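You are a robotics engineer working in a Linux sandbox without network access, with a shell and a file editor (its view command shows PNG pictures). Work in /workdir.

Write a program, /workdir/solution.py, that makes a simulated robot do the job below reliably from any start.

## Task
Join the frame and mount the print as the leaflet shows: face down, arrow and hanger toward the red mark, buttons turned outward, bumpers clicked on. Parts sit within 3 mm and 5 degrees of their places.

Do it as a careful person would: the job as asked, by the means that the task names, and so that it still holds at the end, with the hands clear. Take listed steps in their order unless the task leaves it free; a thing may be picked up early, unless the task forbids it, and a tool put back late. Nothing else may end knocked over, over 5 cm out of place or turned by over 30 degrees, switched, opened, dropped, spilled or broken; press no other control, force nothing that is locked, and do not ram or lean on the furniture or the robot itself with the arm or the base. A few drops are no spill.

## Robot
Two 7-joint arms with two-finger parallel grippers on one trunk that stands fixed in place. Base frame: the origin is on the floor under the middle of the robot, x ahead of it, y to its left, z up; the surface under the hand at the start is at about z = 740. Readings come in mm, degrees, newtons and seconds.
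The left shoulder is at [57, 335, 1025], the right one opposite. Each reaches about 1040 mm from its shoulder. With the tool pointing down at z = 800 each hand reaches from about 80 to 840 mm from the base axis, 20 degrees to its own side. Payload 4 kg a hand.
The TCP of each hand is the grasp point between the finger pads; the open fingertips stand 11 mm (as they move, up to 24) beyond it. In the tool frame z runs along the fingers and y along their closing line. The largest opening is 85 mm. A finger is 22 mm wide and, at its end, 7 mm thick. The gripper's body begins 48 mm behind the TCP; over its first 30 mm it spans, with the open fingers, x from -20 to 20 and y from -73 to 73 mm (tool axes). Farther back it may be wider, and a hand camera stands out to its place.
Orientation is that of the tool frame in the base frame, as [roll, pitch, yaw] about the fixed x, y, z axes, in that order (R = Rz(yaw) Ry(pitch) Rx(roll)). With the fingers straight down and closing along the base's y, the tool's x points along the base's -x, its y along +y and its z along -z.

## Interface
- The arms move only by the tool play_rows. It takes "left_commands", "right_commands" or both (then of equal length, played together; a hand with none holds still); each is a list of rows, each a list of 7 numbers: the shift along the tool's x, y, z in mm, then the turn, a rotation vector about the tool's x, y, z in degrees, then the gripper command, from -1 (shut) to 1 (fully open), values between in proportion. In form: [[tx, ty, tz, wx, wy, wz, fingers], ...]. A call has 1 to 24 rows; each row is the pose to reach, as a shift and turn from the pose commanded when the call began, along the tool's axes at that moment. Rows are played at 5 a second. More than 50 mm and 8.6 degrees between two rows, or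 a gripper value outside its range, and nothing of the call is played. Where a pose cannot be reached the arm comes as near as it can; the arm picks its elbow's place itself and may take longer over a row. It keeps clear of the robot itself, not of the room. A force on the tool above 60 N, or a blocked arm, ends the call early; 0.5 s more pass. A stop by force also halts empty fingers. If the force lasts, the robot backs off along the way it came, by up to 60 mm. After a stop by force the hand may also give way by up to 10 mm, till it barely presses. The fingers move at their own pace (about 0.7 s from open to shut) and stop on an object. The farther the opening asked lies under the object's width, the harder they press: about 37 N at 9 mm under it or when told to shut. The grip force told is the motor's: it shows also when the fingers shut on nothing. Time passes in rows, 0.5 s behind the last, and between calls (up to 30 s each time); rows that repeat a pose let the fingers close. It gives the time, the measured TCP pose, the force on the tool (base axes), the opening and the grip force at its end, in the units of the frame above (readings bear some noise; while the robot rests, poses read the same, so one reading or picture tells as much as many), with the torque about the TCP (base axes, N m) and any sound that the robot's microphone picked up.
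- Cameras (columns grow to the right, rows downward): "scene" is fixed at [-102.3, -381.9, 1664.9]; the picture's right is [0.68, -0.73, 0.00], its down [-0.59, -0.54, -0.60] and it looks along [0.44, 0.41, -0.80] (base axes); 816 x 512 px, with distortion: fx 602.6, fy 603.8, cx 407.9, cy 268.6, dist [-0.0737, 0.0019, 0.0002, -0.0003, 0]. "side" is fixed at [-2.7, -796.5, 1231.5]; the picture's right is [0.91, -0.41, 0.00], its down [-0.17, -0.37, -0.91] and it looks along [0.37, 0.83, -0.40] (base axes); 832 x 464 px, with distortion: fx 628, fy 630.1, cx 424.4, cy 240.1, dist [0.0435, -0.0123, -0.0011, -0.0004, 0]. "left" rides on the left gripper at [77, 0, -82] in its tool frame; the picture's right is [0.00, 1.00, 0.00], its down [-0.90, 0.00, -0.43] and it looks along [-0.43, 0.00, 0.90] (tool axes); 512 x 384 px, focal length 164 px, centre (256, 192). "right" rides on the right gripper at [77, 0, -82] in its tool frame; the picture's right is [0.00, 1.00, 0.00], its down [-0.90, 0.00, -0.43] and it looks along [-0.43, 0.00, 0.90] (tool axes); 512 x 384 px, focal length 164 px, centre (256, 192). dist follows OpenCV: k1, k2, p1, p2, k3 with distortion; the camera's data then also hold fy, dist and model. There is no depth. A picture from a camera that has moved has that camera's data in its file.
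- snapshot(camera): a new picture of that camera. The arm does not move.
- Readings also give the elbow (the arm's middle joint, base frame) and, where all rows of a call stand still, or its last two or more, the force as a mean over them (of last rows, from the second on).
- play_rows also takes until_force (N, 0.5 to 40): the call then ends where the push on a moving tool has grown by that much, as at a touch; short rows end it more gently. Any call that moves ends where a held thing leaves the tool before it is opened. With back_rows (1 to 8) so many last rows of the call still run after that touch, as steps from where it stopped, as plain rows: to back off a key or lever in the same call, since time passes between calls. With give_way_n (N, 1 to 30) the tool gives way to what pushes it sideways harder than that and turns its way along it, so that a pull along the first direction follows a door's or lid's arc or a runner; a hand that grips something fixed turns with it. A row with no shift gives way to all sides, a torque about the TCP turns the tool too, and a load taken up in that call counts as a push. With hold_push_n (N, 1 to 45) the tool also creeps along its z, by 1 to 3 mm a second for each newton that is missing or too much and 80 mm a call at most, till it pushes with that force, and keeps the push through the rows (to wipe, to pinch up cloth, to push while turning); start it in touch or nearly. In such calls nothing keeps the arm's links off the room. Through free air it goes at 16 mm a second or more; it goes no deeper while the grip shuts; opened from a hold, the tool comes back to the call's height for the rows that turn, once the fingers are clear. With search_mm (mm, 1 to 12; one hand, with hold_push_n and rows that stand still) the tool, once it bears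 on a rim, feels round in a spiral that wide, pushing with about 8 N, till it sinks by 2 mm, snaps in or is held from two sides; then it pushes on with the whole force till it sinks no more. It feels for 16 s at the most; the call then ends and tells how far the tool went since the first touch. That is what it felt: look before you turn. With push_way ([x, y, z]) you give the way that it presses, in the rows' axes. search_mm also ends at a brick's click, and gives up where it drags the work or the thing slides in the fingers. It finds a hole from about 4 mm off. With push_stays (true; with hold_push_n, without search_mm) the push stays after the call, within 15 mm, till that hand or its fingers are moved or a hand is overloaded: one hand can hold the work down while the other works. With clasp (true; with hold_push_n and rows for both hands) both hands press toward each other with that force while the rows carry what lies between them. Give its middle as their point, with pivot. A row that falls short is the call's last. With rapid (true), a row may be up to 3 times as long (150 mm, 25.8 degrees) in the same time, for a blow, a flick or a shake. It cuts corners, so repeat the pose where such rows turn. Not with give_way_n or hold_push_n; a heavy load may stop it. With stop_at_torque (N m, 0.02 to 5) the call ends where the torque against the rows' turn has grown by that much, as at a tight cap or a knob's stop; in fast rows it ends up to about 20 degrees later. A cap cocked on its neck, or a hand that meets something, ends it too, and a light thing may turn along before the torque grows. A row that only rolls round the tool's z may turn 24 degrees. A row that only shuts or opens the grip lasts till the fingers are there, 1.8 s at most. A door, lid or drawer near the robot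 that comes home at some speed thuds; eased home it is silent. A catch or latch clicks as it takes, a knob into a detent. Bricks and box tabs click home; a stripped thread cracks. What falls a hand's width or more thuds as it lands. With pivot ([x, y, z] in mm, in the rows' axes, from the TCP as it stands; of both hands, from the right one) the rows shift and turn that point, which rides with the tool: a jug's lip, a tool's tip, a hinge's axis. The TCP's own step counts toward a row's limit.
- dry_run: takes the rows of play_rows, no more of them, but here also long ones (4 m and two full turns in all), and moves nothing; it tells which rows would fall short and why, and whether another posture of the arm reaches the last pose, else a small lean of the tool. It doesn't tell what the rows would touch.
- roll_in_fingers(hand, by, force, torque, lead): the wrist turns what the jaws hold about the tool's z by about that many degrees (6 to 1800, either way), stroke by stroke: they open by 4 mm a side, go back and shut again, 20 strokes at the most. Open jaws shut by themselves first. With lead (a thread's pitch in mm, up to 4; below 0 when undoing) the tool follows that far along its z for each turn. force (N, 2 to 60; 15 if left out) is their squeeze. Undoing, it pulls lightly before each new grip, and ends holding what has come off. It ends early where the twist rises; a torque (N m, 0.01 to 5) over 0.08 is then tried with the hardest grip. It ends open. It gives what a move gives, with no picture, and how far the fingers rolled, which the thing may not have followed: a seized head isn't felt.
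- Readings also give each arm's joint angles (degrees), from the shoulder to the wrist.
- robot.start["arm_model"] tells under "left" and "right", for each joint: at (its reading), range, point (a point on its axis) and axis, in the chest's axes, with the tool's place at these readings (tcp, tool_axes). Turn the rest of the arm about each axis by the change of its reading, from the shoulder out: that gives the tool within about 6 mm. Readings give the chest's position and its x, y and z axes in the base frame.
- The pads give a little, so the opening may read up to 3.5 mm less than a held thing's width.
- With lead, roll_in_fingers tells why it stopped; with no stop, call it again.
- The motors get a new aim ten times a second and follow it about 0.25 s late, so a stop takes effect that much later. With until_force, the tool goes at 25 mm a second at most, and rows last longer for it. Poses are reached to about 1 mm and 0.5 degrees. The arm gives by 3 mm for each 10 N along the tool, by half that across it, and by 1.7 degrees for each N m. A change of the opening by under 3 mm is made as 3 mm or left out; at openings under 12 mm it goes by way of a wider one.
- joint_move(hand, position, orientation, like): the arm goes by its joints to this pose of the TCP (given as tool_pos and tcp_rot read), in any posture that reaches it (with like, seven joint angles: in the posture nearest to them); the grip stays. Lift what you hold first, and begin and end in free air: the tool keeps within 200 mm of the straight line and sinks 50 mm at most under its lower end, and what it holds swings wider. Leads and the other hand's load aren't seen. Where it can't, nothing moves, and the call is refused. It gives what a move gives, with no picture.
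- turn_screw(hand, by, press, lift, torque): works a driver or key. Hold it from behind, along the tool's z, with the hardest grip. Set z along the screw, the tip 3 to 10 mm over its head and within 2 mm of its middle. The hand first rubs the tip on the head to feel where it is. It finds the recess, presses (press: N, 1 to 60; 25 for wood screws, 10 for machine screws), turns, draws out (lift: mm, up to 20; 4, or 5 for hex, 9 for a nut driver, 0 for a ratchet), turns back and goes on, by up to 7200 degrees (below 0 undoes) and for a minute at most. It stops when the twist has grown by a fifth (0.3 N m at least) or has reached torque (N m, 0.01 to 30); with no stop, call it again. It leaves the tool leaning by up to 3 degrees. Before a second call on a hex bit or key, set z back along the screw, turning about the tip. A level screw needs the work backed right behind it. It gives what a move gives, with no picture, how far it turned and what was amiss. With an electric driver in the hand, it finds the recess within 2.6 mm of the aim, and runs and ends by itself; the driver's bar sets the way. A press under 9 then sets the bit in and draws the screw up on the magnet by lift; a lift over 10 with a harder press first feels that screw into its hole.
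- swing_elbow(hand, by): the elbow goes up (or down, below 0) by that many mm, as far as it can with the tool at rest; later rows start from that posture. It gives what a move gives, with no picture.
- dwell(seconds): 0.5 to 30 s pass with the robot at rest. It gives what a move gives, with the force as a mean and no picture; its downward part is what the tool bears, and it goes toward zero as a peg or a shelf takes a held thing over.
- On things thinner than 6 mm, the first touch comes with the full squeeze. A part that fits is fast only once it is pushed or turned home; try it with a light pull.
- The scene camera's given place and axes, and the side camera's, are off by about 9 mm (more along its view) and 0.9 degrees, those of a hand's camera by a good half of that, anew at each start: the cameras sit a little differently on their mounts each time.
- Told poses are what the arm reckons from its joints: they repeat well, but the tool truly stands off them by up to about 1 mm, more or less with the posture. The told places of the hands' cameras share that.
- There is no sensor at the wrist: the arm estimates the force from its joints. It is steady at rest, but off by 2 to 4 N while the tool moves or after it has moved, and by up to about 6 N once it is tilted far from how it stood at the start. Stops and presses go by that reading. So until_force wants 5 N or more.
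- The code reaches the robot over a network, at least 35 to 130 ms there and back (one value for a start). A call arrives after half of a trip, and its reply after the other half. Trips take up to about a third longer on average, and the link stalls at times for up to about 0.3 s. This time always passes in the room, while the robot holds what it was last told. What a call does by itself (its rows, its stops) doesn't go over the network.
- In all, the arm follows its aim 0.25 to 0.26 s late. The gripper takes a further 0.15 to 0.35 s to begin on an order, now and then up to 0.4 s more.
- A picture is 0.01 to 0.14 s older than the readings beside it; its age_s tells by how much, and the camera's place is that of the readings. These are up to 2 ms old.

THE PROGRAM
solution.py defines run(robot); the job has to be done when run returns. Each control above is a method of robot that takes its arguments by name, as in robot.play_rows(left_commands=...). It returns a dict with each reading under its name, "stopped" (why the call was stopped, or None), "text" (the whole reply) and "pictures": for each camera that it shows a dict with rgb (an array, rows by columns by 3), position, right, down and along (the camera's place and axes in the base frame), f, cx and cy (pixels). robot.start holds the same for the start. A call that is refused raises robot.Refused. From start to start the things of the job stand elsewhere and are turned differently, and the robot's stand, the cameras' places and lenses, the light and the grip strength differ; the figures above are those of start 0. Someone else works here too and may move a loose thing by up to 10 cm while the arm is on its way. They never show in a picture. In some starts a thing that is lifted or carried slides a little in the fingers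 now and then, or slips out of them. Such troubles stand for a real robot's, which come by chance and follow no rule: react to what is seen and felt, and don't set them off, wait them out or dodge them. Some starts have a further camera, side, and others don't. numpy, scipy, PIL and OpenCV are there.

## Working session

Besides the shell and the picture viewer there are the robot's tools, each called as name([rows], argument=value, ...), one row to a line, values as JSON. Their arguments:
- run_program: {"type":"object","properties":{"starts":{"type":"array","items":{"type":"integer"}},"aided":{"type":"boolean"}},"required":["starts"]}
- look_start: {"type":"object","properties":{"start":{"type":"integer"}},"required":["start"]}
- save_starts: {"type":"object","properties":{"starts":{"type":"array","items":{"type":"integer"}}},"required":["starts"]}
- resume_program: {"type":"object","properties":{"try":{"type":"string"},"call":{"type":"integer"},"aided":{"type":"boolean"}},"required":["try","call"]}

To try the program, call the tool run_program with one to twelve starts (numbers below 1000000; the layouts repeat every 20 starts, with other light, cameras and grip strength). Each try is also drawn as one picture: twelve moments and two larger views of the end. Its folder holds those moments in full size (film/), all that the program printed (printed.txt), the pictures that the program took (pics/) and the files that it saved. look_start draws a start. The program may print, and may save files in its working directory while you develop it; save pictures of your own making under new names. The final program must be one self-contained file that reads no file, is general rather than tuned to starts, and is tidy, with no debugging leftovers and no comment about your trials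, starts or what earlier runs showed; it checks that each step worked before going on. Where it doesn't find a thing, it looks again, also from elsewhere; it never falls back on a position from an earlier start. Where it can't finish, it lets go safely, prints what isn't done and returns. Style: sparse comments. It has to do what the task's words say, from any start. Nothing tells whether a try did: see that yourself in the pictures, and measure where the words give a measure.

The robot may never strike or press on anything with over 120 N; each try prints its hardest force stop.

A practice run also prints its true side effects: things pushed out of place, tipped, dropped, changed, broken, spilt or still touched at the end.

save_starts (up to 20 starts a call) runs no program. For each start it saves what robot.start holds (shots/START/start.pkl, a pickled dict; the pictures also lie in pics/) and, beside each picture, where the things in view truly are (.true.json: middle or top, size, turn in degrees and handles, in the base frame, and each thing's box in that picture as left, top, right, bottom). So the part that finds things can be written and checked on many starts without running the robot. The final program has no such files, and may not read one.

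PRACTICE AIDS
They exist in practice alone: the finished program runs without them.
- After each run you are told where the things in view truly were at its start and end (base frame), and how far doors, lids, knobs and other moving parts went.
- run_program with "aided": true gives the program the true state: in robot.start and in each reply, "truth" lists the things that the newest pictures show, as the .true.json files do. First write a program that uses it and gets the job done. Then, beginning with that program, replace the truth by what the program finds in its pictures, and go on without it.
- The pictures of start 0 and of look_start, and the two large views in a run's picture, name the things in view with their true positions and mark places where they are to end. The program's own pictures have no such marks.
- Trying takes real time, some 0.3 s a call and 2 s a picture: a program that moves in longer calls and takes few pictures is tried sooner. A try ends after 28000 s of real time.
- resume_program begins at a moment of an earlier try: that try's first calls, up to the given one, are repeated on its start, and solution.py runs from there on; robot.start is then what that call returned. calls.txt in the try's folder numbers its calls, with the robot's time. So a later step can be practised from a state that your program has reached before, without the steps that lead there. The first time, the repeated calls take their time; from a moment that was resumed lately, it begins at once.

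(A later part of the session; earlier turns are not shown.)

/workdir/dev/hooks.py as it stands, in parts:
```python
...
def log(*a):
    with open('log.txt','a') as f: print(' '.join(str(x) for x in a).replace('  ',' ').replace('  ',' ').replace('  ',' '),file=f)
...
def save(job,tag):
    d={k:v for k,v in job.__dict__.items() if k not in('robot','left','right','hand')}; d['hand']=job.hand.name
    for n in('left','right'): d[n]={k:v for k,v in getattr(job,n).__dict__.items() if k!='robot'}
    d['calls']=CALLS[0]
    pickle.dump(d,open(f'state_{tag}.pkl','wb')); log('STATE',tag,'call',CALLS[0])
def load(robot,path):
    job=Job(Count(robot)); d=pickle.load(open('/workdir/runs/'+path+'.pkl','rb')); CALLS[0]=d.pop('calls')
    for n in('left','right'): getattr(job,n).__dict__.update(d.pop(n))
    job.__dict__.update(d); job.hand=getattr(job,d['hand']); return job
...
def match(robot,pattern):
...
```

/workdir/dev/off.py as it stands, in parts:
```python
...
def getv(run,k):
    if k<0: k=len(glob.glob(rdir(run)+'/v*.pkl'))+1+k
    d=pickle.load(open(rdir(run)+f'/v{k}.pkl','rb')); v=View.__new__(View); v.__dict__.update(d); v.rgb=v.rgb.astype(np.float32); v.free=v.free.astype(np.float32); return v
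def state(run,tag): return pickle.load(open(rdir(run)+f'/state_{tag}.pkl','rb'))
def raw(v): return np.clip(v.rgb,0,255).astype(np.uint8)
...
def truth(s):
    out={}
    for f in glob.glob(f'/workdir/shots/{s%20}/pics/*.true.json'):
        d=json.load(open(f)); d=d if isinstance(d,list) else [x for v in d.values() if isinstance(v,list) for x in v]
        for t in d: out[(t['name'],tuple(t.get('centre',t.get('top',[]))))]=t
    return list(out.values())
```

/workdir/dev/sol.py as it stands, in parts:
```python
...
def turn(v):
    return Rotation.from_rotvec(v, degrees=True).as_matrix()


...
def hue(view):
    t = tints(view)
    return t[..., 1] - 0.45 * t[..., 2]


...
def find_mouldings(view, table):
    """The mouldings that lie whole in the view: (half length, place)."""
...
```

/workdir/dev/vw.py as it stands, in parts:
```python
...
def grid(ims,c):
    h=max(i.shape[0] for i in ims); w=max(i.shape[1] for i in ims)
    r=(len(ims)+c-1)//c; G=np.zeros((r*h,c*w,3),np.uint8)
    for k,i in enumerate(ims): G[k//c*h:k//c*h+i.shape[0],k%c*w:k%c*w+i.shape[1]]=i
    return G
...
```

```bash
cd /workdir/dev; cat > m3.py <<'E'
from off import *
import re
rows=[]
for f in sorted(glob.glob('../runs/0[2-4]*_start*/log.txt')):
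    for l in open(f):
        m=re.match(r'#\d+ ([rl]) \[([^\]]*)\] err \[([^\]]*)\]',l)
        if not m: continue
        g=np.array(m[2].split(),float); e=np.array(m[3].split(),float)
        sh=np.array([61,335*(1 if m[1]=='l' else -1),1025]); w=g[:3]+309.5*turn([g[4],g[5],0])[:,2]
        s=np.linalg.norm(w-sh)
        if s<285: rows.append((round(s),f[8:-8],m[1],g.round(),e.round(1),l.split('T [')[-1].split(']',1)[1].strip()[:170]))
rows.sort(key=lambda r:r[0])
for r in rows[:40]: print(*r)
print(len(rows))
M=pickle.load(open('../shots/0/start.pkl','rb'))['arm_model']['right']; print(M['range']); print(np.array(M['point']))
E
python3 m3.py
```

```text
216 023_start2 r [251.  21. 930. -90.  90.  -1.] [ 1.3 51.1 -5.3  0.2  0.   0.2] ['right hand out of reach, approached as far as the arm can: row 5 (row 5: joint 4 at its end (1 is at the shoul'] q [-19 98 -60 145 41 -42 75]
216 023_start2 r [251.  21. 930. -90.  90.  -1.] [ 1.8 48.6 -5.8  0.2  0.   0.2] ['right hand out of reach, approached as far as the arm can: row 1 (row 1: joint 4 at its end (1 is at the shoul'] q [-20 99 -61 145 40 -40 77]
216 023_start2 r [251.  21. 930. -90.  90.  -1.] [ 2.3 47.9 -4.9  0.2  0.   0.4] ['right hand out of reach, approached as far as the arm can: row 1 (row 1: joint 4 at its end (1 is at the shoul'] q [-20 99 -61 145 40 -40 76]
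218 023_start0 r [252.  19. 930. -90.  90.  -0.] [ 1.3 48.5 -4.9  0.2 -0.1  0.5] ['right hand out of reach, approached as far as the arm can: row 5 (row 5: joint 4 at its end (1 is at the shoul'] q [-21 98 -60 145 41 -39 74]
218 023_start0 r [252.  19. 930. -90.  90.  -0.] [ 0.5 47.  -5.1  0.4 -0.   0.7] ['right hand out of reach, approached as far as the arm can: row 1 (row 1: joint 4 at its end (1 is at the shoul'] q [-22 99 -61 145 41 -39 76]
218 023_start0 r [252.  19. 930. -90.  90.  -0.] [ 1.3 45.3 -5.6  0.4  0.1  0.5] ['right hand out of reach, approached as far as the arm can: row 1 (row 1: joint 4 at its end (1 is at the shoul'] q [-22 99 -61 145 40 -38 76]
240 023_start7 r [ 292. -331.  783. -122.    0.    0.] [-0.1 -0.   0.8 -0.1 -0.1  0.3] {'until_force': 8} q [ -8 26 -9 145 24 10 33]
240 023_start7 r [ 292. -331.  783. -122.    0.    0.] [ 0.2  0.1  0.9 -0.1 -0.1 -0. ] {'bears': True} q [ -7 26 -9 145 25 10 32]
245 023_start7 r [ 292. -331.  798. -122.    0.    0.] [ 0.3 -0.4  0.1 -0.1 -0.1  0.3] q [-12 23 -14 144 22 15 35]
247 040_start77 r [ 290. -271.  783.  -53.    0.    0.] [ 0.2 -0.3 -0.4  0.1 -0.3 -0.1] {'until_force': 8} q [ -5 29 -25 144 51 15 59]
247 040_start77 r [ 290. -271.  783.  -53.    0.    0.] [ 0.3  0.  -0.2  0.1 -0.2  0.2] {'bears': True} q [ -6 29 -26 143 50 16 60]
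252 023_start16 r [ 290. -254.  783.  -61.    0.    0.] [ 0.2  0.   0.5 -0.3 -0.2  0.2] {'until_force': 8} q [ 4 28 -19 142 40 14 60]
252 023_start16 r [ 290. -254.  783.  -61.    0.    0.] [ 0.2 -0.2  0.5 -0.2 -0.1 -0. ] {'bears': True} q [ 4 28 -19 143 40 14 59]
252 040_start77 r [ 290. -271.  798.  -53.    0.    0.] [ 0.1 -0.3 -0.4  0.1 -0.3 -0.2] q [-10 26 -32 143 45 20 65]
255 040_start25 r [ 302. -383.  783. -256.    0.    0.] [-0.8  0.4  0.1 -0.1 -0.1  0.3] {'until_force': 8} q [-10 26 4 142 -7 11 -56]
255 040_start25 r [ 302. -383.  783. -256.    0.    0.] [-0.6  0.3  0.3 -0.1 -0.2  0.2] {'bears': True} q [-10 26 4 142 -7 11 -56]
257 023_start16 r [ 290. -254.  798.  -61.    0.    0.] [ 0.2 -0.4  0.4 -0.3 -0.2  0.2] q [ -2 26 -25 142 35 19 63]
259 023_start3 r [252. 120. 930. -90.  90.   0.] [ 0.4 -0.1 -0.1 -0.1 -0.  -0.1] q [ -8 93 -61 141 39 -49 70]
259 023_start7 r [ 291. -332.  835. -122.    0.    0.] [-0.4  0.3  0.3 -0.1  0.2 -0. ] q [-19 16 -22 141 14 24 43]
259 040_start25 r [ 301. -383.  798. -256.    0.    0.] [-1.1  0.1  0.3 -0.  -0.2  0.2] q [ -9 23 5 142 -6 15 -57]
260 023_start7 r [ 292. -331.  835. -122.    0.    0.] [ 0.8  0.1  1.1 -0.1 -0.  -0.1] q [-20 16 -23 141 15 25 41]
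260 023_start7 r [302. -31. 930. -90.  90.   0.] [ 0.1 -0.3  0.6 -0.   0.  -0.1] q [-51 104 -71 140 49 -1 65]
260 040_start25 r [ 302. -383.  798. -256.    0.    0.] [-0.6  0.4  0.5 -0.  -0.2  0.2] q [ -9 23 5 142 -6 16 -57]
261 023_start2 r [ 262. -183.  783.  -92.    0.    0.] [-0.2 -0.1 -0.1  0.1  0.1 -0. ] {'until_force': 8} q [ 28 28 -10 142 23 12 28]
261 023_start2 r [ 262. -183.  783.  -92.    0.    0.] [-0.1 -0.   0.1 -0.  -0.2  0.2] {'bears': True} q [ 28 28 -11 142 23 12 28]
261 038_start0 r [ 288. -215.  765.  -84.    0.    0.] [ 0.2 -0.1 21.5  0.2 -0.3  0.1] {'until_force': 8} TOUCH q [ 10 28 -22 140 39 17 29]
261 040_start22 r [ 262. -184.  783.  -92.    0.    0.] [-0.2  0.   0.4  0.  -0.  -0. ] {'until_force': 8} q [ 29 27 -8 142 18 12 33]
261 040_start22 r [ 262. -184.  783.  -92.    0.    0.] [ 0.1  0.  -0.1 -0.  -0.  -0.1] {'bears': True} q [ 30 27 -8 142 18 12 33]
262 023_start1 r [ 311. -294.  783. -107.    0.    0.] [-0.4 -0.6 -0.8  0.1  0.   0.1] {'until_force': 8} q [ 0 28 -10 141 22 12 44]
262 023_start1 r [ 311. -294.  783. -107.    0.    0.] [-0.4 -0.6 -0.7  0.1  0.   0.1] {'bears': True} q [ 0 28 -10 141 22 12 44]
262 023_start13 r [302.  18. 930. -90.  90.  -0.] [-0.4  0.9 -0.   0.1  0.   0.2] q [-38 101 -69 140 41 -16 72]
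263 023_start1 r [302.  19. 930. -90.  90.   0.] [-0.3 -0.8  0.3  0.1 -0.2  0.1] q [-39 101 -69 140 40 -15 73]
264 023_start16 r [302.  18. 930. -90.  90.   0.] [ 0.5 -0.4 -0.7 -0.1  0.  -0.2] q [-39 101 -69 140 41 -15 72]
264 040_start77 r [ 290. -271.  830.  -53.    0.    0.] [ 1.1 -0.5  0.2  0.1 -0.1  0.2] q [-22 22 -45 140 34 29 75]
265 023_start0 r [ 287. -215.  783.  -84.    0.    0.] [ 0.7 -0.5 -0.2  0.1  0.2 -0.1] {'until_force': 8} q [ 8 30 -23 141 44 16 24]
265 023_start0 r [ 287. -215.  783.  -84.    0.    0.] [ 0.8 -0.4 -0.2  0.2  0.2 -0.1] {'bears': True} q [ 8 30 -23 141 44 16 24]
265 023_start2 r [ 262. -183.  798.  -92.    0.    0.] [ 0.2 -0.  -0.1 -0.   0.2 -0.1] q [ 24 24 -14 141 21 16 30]
265 032_start0 r [ 288. -215.  783.  -84.    0.    0.] [-0.3  0.2 -0.1  0.1  0.  -0.2] {'until_force': 8} q [ 13 28 -18 141 36 14 32]
265 032_start0 r [ 288. -215.  783.  -84.    0.    0.] [-0.3  0.1 -0.1  0.2  0.  -0.2] {'bears': True} q [ 13 28 -18 141 36 14 32]
265 038_start0 r [ 287. -214.  783.  -84.    0.    0.] [ 0.2  0.7 -0.2 -0.2 -0.   0.1] {'until_force': 8} q [ 11 29 -21 140 40 16 28]
118
[[-175.0, 175.0], [-126.0, 126.0], [-175.0, 175.0], [2.0, 145.0], [-175.0, 175.0], [-117.0, 117.0], [-175.0, 175.0]]
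[[  60.  -330.  -128.4]
 [  58.6 -335.2    0. ]
 [ 115.8 -356.7  201.4]
 [ 171.2 -366.7  404.2]
 [ 336.8 -243.1  376.5]
 [ 422.6 -182.8  361.6]
 [ 422.8 -182.4  194.2]]
```

```bash
cd /workdir/dev; cat > m1.py <<'E'
from off import *
ims=[]
for run,ks in (((40,28),(18,19)),((40,37),(-9,-8)),((40,31),(23,24,25,26))):
    st=state(run,9); T=st['right']['table']; print(T, st['jig'], st['right']['gain'])
    for k in ks:
        v=getv(run,k); im=raw(v).copy()
        m=(hue(v)>T+0.045)&(v.free>0)
        im2=im.copy(); im2[m]=(255,0,255)
        print(run,k,v.pose,find_mouldings(v,T))
        ims+= [im,im2]
vw.save('a',vw.grid(ims,4))
E
python3 m1.py
```

```text
-0.109531194 [467.54 149.74 770.    -0.05] [0.69 0.69 0.7 ]
(40, 28) 18 [ 437.62 -150.2   960.1   -90.1     0.      0.1 ] [(119.0, array([ 401.84, -148.3 ,  771.  ,  270.25])), (94.0, array([ 489.62, -157.52,  771.  ,   76.66])), (119.0, array([ 563.22, -150.57,  771.  ,  269.92]))]
(40, 28) 19 [ 402.88 -148.46  835.03 -269.5     0.1     0.1 ] [(94.0, array([ 316.95, -215.6 ,  771.  ,  104.54])), (119.0, array([ 402.54, -150.99,  771.  ,  269.9 ])), (94.0, array([ 486.11, -175.46,  771.  ,   76.74])), (94.0, array([ 563.75, -175.95,  771.  ,  269.73]))]
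-0.08422964 [466.61  51.52 770.     0.11] [0.62 0.6  0.59]
(40, 37) -9 [593.11 347.65 928.66   0.    -0.     0.1 ] []
(40, 37) -8 [ 436.41 -248.3   959.3   -89.8     0.     -0.1 ] [(119.0, array([ 401.16, -246.76,  771.  ,  270.53])), (94.0, array([ 481.93, -248.15,  771.  ,  270.31]))]
0.032238655 [416.56  50.67 770.    -0.  ] [1.03 1.16 1.24]
(40, 31) 23 [ 386.89 -329.26  899.46  -90.2     0.1     0.1 ] [(94.0, array([ 244.89, -317.08,  771.  ,  304.66])), (94.0, array([ 432.47, -249.44,  771.  ,  269.93])), (119.0, array([ 477.34, -271.17,  771.  ,  268.19]))]
(40, 31) 24 [ 477.93 -271.33  834.46  -91.5     0.1    -0.1 ] [(94.0, array([ 431.51, -250.49,  771.  ,  269.99])), (119.0, array([ 474.75, -265.86,  771.  ,  269.66]))]
(40, 31) 25 [ 475.38 -265.9   834.2   -90.6    -0.     -0.2 ] [(94.0, array([ 431.23, -251.26,  771.  ,  269.89])), (119.0, array([ 474.71, -265.78,  771.  ,  269.7 ]))]
(40, 31) 26 [ 475.45 -265.7   834.2   -90.1    -0.     -0.2 ] [(94.0, array([ 431.36, -250.58,  771.  ,  269.96])), (119.0, array([ 474.67, -265.92,  771.  ,  269.66]))]
```

View /workdir/view/a.png

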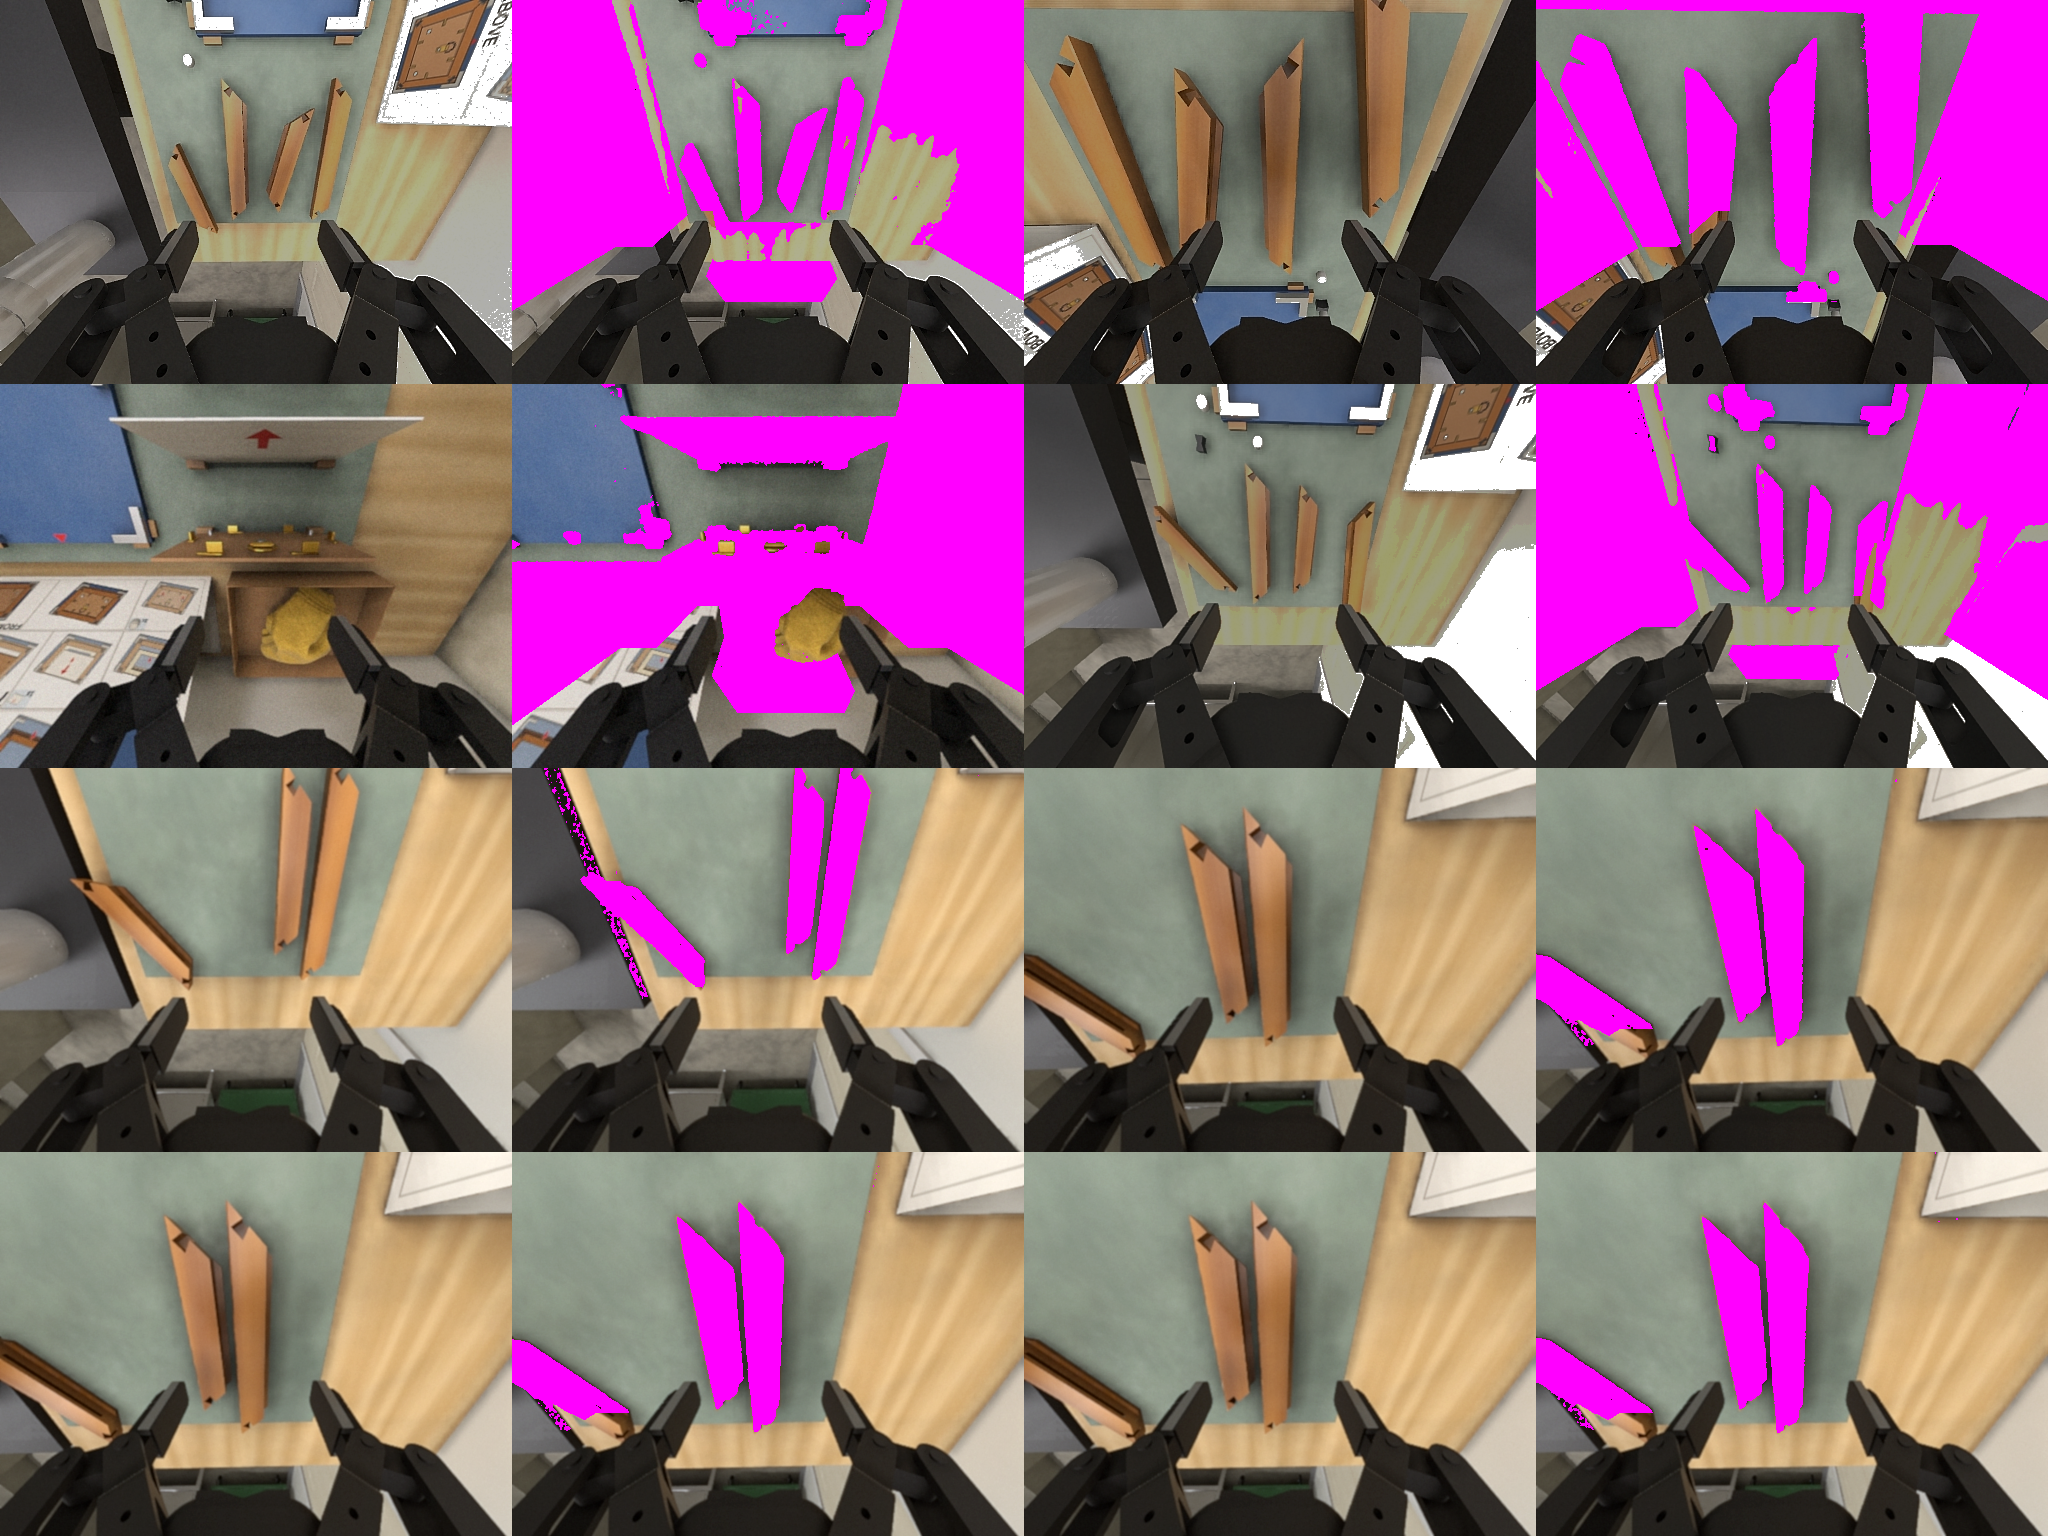

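```bash
cd /workdir/dev; for s in 28 37 31; do echo == $s; sed -n '/STATE 9/,$p' ../runs/040_start$s/log.txt | grep -E "VIEW|held|TOUCH|felt|!!" | cut -c1-150 | head -32; done; python3 - <<'E'
from off import *
for s in range(20):
    T=truth(s); print(s,[(t['name'][:2],[round(x) for x in t['centre'][:2]],round(t.get('yaw',0))) for t in sorted({t['name']+str(t['centre']):t for t in T if 'moulding' in t['name']}.values(),key=lambda t:t['centre'][0])])
E
```

```text
== 28
VIEW 18 right [ 437.62 -150.2 960.1 -90.1 0. 0.1 ]
VIEW 19 right [ 402.88 -148.46 835.03 -269.5 0.1 0.1 ]
#78 r [ 402.52 -151.03 782.55 -270.1 0. 0. ] err [ 1.18 -0.27 10.34 -0.2 0.2 -0.2 ] gap 41.9 F [-0.3 -0.4 -0.5] T [ 0.06 -0.15 -0.16] {'until_force': 
VIEW 20 right [ 403.29 -151.4 834.1 -89.9 -0. 0.1 ]
VIEW 21 right [ 437.29 -230.7 899.1 -89.9 -0. 0.1 ]
VIEW 22 right [ 563.79 -151.6 833.6 -89.9 -0. 0.1 ]
VIEW 23 right [ 528.1 -151.23 939.1 -179.9 -0. -0. ]
VIEW 24 right [ 563.19 -151.38 834.17 -90.2 -0.2 0.1 ]
VIEW 25 right [ 407.74 -130.6 939.03 -0.3 -0. -0.1 ]
VIEW 26 right [ 564.75 -151.2 833.6 -90.3 0. 0.1 ]
VIEW 27 right [467.62 -31. 958.8 -90.4 0. 0.1 ]
VIEW 28 right [ 563.62 -151.8 834.1 -90.4 0. 0.1 ]
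== 37
VIEW 18 right [ 436.41 -248.3 959.3 -89.8 0. -0.1 ]
VIEW 19 right [ 401.31 -246.16 833.93 -269.2 0.1 -0.2 ]
VIEW 20 right [ 466.62 82.04 829.13 -269.8 0.1 -0.2 ]
held [ 0.54 0.39 -11.5 179.78] [ 1.12 0.5 -10.72 180. -0.29] 0.9405940594059405
#97 r [546.61 51.68 797.6 -89.89 0. 0. ] err [-0.21 0.32 7.1 0.09 -0.2 -0.2 ] gap 0.0 F [-2.4 0.6 2.1] T [-0.27 -0.22 -0.02] {'until_force': 9} TOUCH 
felt 0.10000000000002274
VIEW 21 right [ 436.6 -248.46 958.36 -89.9 0.1 0.3 ]
VIEW 22 right [ 436.68 -328.26 898.46 -89.9 0.1 -0.1 ]
VIEW 23 right [ 527.61 -247.53 939.27 -179.9 -0. 0.2 ]
VIEW 24 right [ 407.69 -227.87 938.97 0.2 -0.1 -0.2 ]
VIEW 25 right [ 467.06 -128.1 959.2 -90. 0. 0.1 ]
== 31
VIEW 18 right [ 387.11 -249.54 959.73 -90.1 -0.1 -0.1 ]
VIEW 19 right [ 351.41 -247.94 834.63 -90.1 -0.1 -0.1 ]
VIEW 20 right [417.25 20.55 829.16 -89.7 0.1 -0.1 ]
held [ 0.44 0.36 -12.1 0.15] [ 0.78 -0.38 -12.03 0.08 0.47] 0.9181034482758621
#96 r [ 496.56 50.66 797.6 -270.08 0. 0. ] err [ 0.14 0.54 7. -0.02 -0.1 -0.1 ] gap 0.0 F [-0.2 0.8 1.5] T [-0.19 -0.05 -0.25] {'until_force': 9} TOUC
felt 0.0
VIEW 21 right [ 387.09 -249.26 959.06 -90.2 0.1 0.1 ]
VIEW 22 right [ 512.79 -249.86 833.76 -90.2 0.1 0.1 ]
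VIEW 23 right [ 386.89 -329.26 899.46 -90.2 0.1 0.1 ]
VIEW 24 right [ 477.93 -271.33 834.46 -91.5 0.1 -0.1 ]
#114 r [ 474.9 -265.4 782.55 -90.35 0. 0. ] err [0.4 0. 4.24 0.25 0.1 0.3 ] gap 42.8 F [-1.1 -0.6 1.4] T [ 0.1 -0.1 -0.09] {'until_force': 8} TOUCH q 
VIEW 25 right [ 475.38 -265.9 834.2 -90.6 -0. -0.2 ]
#121 r [ 474.72 -265.73 782.55 -90.29 0. 0. ] err [ 0.18 -0.07 4.74 -0.31 -0. -0.1 ] gap 42.3 F [ 0.2 -0.2 1.8] T [ 0.02 0.18 -0.38] {'until_force': 8
VIEW 26 right [ 475.45 -265.7 834.2 -90.1 -0. -0.2 ]
#128 r [ 474.71 -265.93 782.55 -90.32 0. 0. ] err [ 0.19 -0.17 4.64 0.12 0. 0.1 ] gap 42.3 F [-0.6 1.2 2.3] T [-0.13 0.23 -0.38] {'until_force': 8} TO
VIEW 27 right [ 475.27 -265.6 834.2 -90.2 -0. -0.1 ]
#137 r [ 474.7 -265.76 782.55 -90.36 0. 0. ] err [-0.2 -0.04 4.74 0.06 -0.1 0. ] gap 42.3 F [-0.6 0.4 2.4] T [-0.15 -0.06 -0.24] {'until_force': 8} TO
VIEW 28 right [ 477.6 -249.12 938.9 -180.2 -0.2 0. ]
VIEW 29 right [ 357.7 -229.26 939.1 0. 0.1 0. ]
VIEW 30 right [ 417.64 -128.5 958.9 -89.8 -0. 0.3 ]
VIEW 31 right [ 476.2 -267.96 834.36 -90.3 0.1 -0. ]
#156 r [ 474.57 -265.46 782.55 -90.33 0. 0. ] err [0.23 0.26 4.44 0.03 0.1 0.1 ] gap 42.3 F [-1. -0.2 2.4] T [-0.09 0.05 -0.4 ] {'until_force': 8} TOU
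VIEW 32 right [ 475.04 -265.26 834.16 -90.3 0.1 -0.1 ]
#163 r [ 474.53 -265.84 782.55 -90.34 0. 0. ] err [ 0.27 0.14 4.64 -0.06 0.1 0.2 ] gap 42.3 F [-0.8 0.4 1.9] T [-0.15 -0.08 -0.15] {'until_force': 8} 
VIEW 33 right [ 474.79 -265.67 834.24 -90.4 -0.4 -0.3 ]
#170 r [ 474.52 -265.79 782.55 -90.32 0. 0. ] err [ 0.38 -0.21 4.74 -0.18 -0.4 0.1 ] gap 41.7 F [-0.1 0.4 1.8] T [-0.05 0.06 -0.22] {'until_force': 8}
VIEW 34 right [ 474.63 -265.46 834.26 -90.3 0.1 -0.3 ]
#179 r [ 475.18 -265.5 782.55 -90.34 0. 0. ] err [-0.18 0.2 4.64 0.04 0.1 -0.2 ] gap 42.3 F [-0.8 0.7 2.1] T [-0.41 -0.04 -0.27] {'until_force': 8} TO
0 [('sh', [285, -215], 96), ('lo', [355, -250], -90), ('sh', [435, -250], -90), ('lo', [515, -250], -90)]
1 [('sh', [314, -296], -107), ('lo', [394, -272], 92), ('sh', [485, -250], -90), ('lo', [597, -293], -65)]
2 [('sh', [266, -183], -92), ('lo', [355, -250], -90), ('sh', [435, -250], -90), ('lo', [511, -306], 105)]
3 [('sh', [275, -150], -90), ('lo', [355, -150], -90), ('sh', [435, -150], -90), ('lo', [527, -221], 90)]
4 [('sh', [281, -196], 80), ('lo', [354, -198], -88), ('sh', [435, -150], -90), ('lo', [515, -150], -90)]
5 [('sh', [304, -382], -76), ('lo', [432, -268], 93), ('sh', [485, -300], -90), ('lo', [596, -341], -120)]
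6 [('sh', [281, -281], 102), ('lo', [405, -350], -90), ('sh', [487, -448], 89), ('lo', [565, -350], -90)]
7 [('sh', [295, -332], -122), ('lo', [405, -300], -90), ('sh', [485, -300], -90), ('lo', [577, -335], 78)]
8 [('sh', [314, -216], 105), ('lo', [405, -150], -90), ('sh', [486, -156], 77), ('lo', [565, -150], -90)]
9 [('sh', [275, -250], -90), ('lo', [355, -250], -90), ('sh', [402, -298], -90), ('lo', [527, -314], -85)]
10 [('sh', [331, -211], 106), ('lo', [405, -150], -90), ('sh', [485, -150], -90), ('lo', [594, -180], 86)]
11 [('sh', [249, -316], -56), ('lo', [355, -250], -90), ('sh', [435, -250], -90), ('lo', [515, -250], -90)]
12 [('sh', [299, -192], 115), ('lo', [414, -183], -84), ('sh', [485, -200], -90), ('lo', [565, -200], -90)]
13 [('sh', [288, -239], 121), ('lo', [396, -224], 89), ('sh', [507, -240], -90), ('lo', [568, -217], -93)]
14 [('sh', [325, -300], -90), ('lo', [405, -300], -90), ('sh', [485, -300], -90), ('lo', [565, -300], -90)]
15 [('sh', [269, -289], 65), ('lo', [355, -200], -90), ('sh', [408, -148], 91), ('lo', [569, -258], 77)]
16 [('sh', [287, -254], 119), ('lo', [408, -286], 93), ('sh', [485, -319], 104), ('lo', [565, -250], -90)]
17 [('sh', [287, -275], 126), ('lo', [405, -250], -90), ('sh', [485, -250], -90), ('lo', [583, -296], 97)]
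18 [('sh', [325, -300], -90), ('lo', [405, -300], -90), ('sh', [477, -263], 79), ('lo', [565, -300], -90)]
19 [('sh', [325, -250], -90), ('lo', [384, -308], -85), ('sh', [497, -275], 79), ('lo', [565, -250], -90)]
```

```bash
cd /workdir/dev; cat pd.py; cat ed.py; ls ../runs/040_start28 | head -20; ls ../runs/040_start28/pics | head -8; ls ../runs | wc -l; ls ../runs | grep -E "^0(2[3-9]|3|4)" | tr '\n' ' '; grep -n "table" ../src/*.py | cut -c1-140
```

```text
from off import *
import sol
def bal(v,g): v.rgb=balanced(v.rgb,g); v.__dict__.pop('soft',0); return v
def dataset():
    data=[]
    for s in (21,22,23,25,26,28,30,32,35):
        j=state((33,s),9)['jig']; G={'right':balance(getv((33,s),2),j),'left':balance(getv((33,s),7),j)}
        names={int(l.split()[1]):l.split()[2] for l in open(rdir((33,s))+'/log.txt') if l.startswith('VIEW')}
        for t,k in pickle.load(open(rdir((33,s))+'/parts.pkl','rb')):
            data.append(((s,k),KEYS if 'key' in t['name'] else BUMPERS,0,np.r_[t['centre'][:2],752,t['yaw']],bal(getv((33,s),k),G[names[k]])))
    for k,kind,lie,p in ((2,KEYS,1,[465,30,762,0]),(6,KEYS,0,[465,29,762,90]),(10,KEYS,2,[463,29,762,0]),(14,BUMPERS,2,[465,-32,762,0]),(18,BUMPERS,1,[463,-31,762,0]),(22,BUMPERS,2,[465,-31,762,0]),(26,BUMPERS,0,[463,-30,762,0])):
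        for d in 0,1: data.append(((7,k+d),kind,lie,np.array(p,float),bal(getv((30,7),k+d),balance(getv((30,7),1),np.array([467,0,770,0.])))))
    for k,p in ((34,[252.6,-79.9,752,90]),(39,[257,43,752,27]),(44,[283,99,752,0]),(46,[429,209,752,0])): data.append(((0,k),KEYS,0,np.array(p,float),bal(getv((32,0),k),balance(getv((32,0),7),np.array([417,50,770,0.])))))
    return data
def sub(f,a,b):
    f='/workdir/src/'+f; s=open(f).read(); assert s.count(a)==1,(f,a,s.count(a)); open(f,'w').write(s.replace(a,b))
def cut(f,a,b,new):
    f='/workdir/src/'+f; s=open(f).read(); i=s.index(a); j=s.index(b,i) if b else len(s); open(f,'w').write(s[:i]+new+s[j:])
calls.txt
film
film.png
log.txt
pics
printed.txt
solution.py
state_9.pkl
v1.pkl
v10.pkl
v11.pkl
v12.pkl
v13.pkl
v14.pkl
v15.pkl
v16.pkl
v17.pkl
v18.pkl
v19.pkl
v2.pkl
000_left.json
000_left.png
000_right.json
000_right.png
000_scene.json
000_scene.png
000_side.json
000_side.png
78
023_start0 023_start1 023_start10 023_start13 023_start16 023_start2 023_start3 023_start5 023_start7 023_start8 024_start1 025_start7 026_start1 027_start7 028_start13 029_start16 030_start7 031_start0 031_start5 031_start6 031_start8 032_start0 033_start21 033_start22 033_start23 033_start24 033_start25 033_start26 033_start28 033_start30 033_start32 033_start35 038_start0 039_start0 040_start22 040_start24 040_start25 040_start26 040_start28 040_start29 040_start31 040_start35 040_start37 040_start43 040_start77 040_start80 ../src/d_shapes.py:73:def table_hue(view, jig):
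../src/d_shapes.py:74:    """The hue of the bare table, taken round the board's right end."""
../src/d_shapes.py:79:def find_mouldings(view, table):
../src/d_shapes.py:83:    wood = cv2.morphologyEx((seen & (h > table + 0.045)).astype(np.uint8), cv2.MORPH_OPEN, np.ones((5, 5)))
../src/d_shapes.py:107:def find_stray(views, table, half, near, laid):
../src/d_shapes.py:112:    marks = [np.float32(np.where(hue(v) > table + 0.045, 1.0 - 0.8 * v.cover(laid), -0.5)) for v in views]
../src/e_job.py:126:            hand.mount, hand.table = mount, table_hue(views[4 if s < 0 else 3], jig)
../src/e_job.py:130:            log(hand.name, jig, hand.mount, share, hand.datum, hand.table)
../src/e_job.py:158:        return [p for h, p in find_mouldings(view, self.hand.table)
../src/e_job.py:217:        place = find_stray(views, hand.table, half, near, [placed(moulding(h), self.at(*spot)) for h, spot in self.laid]
```

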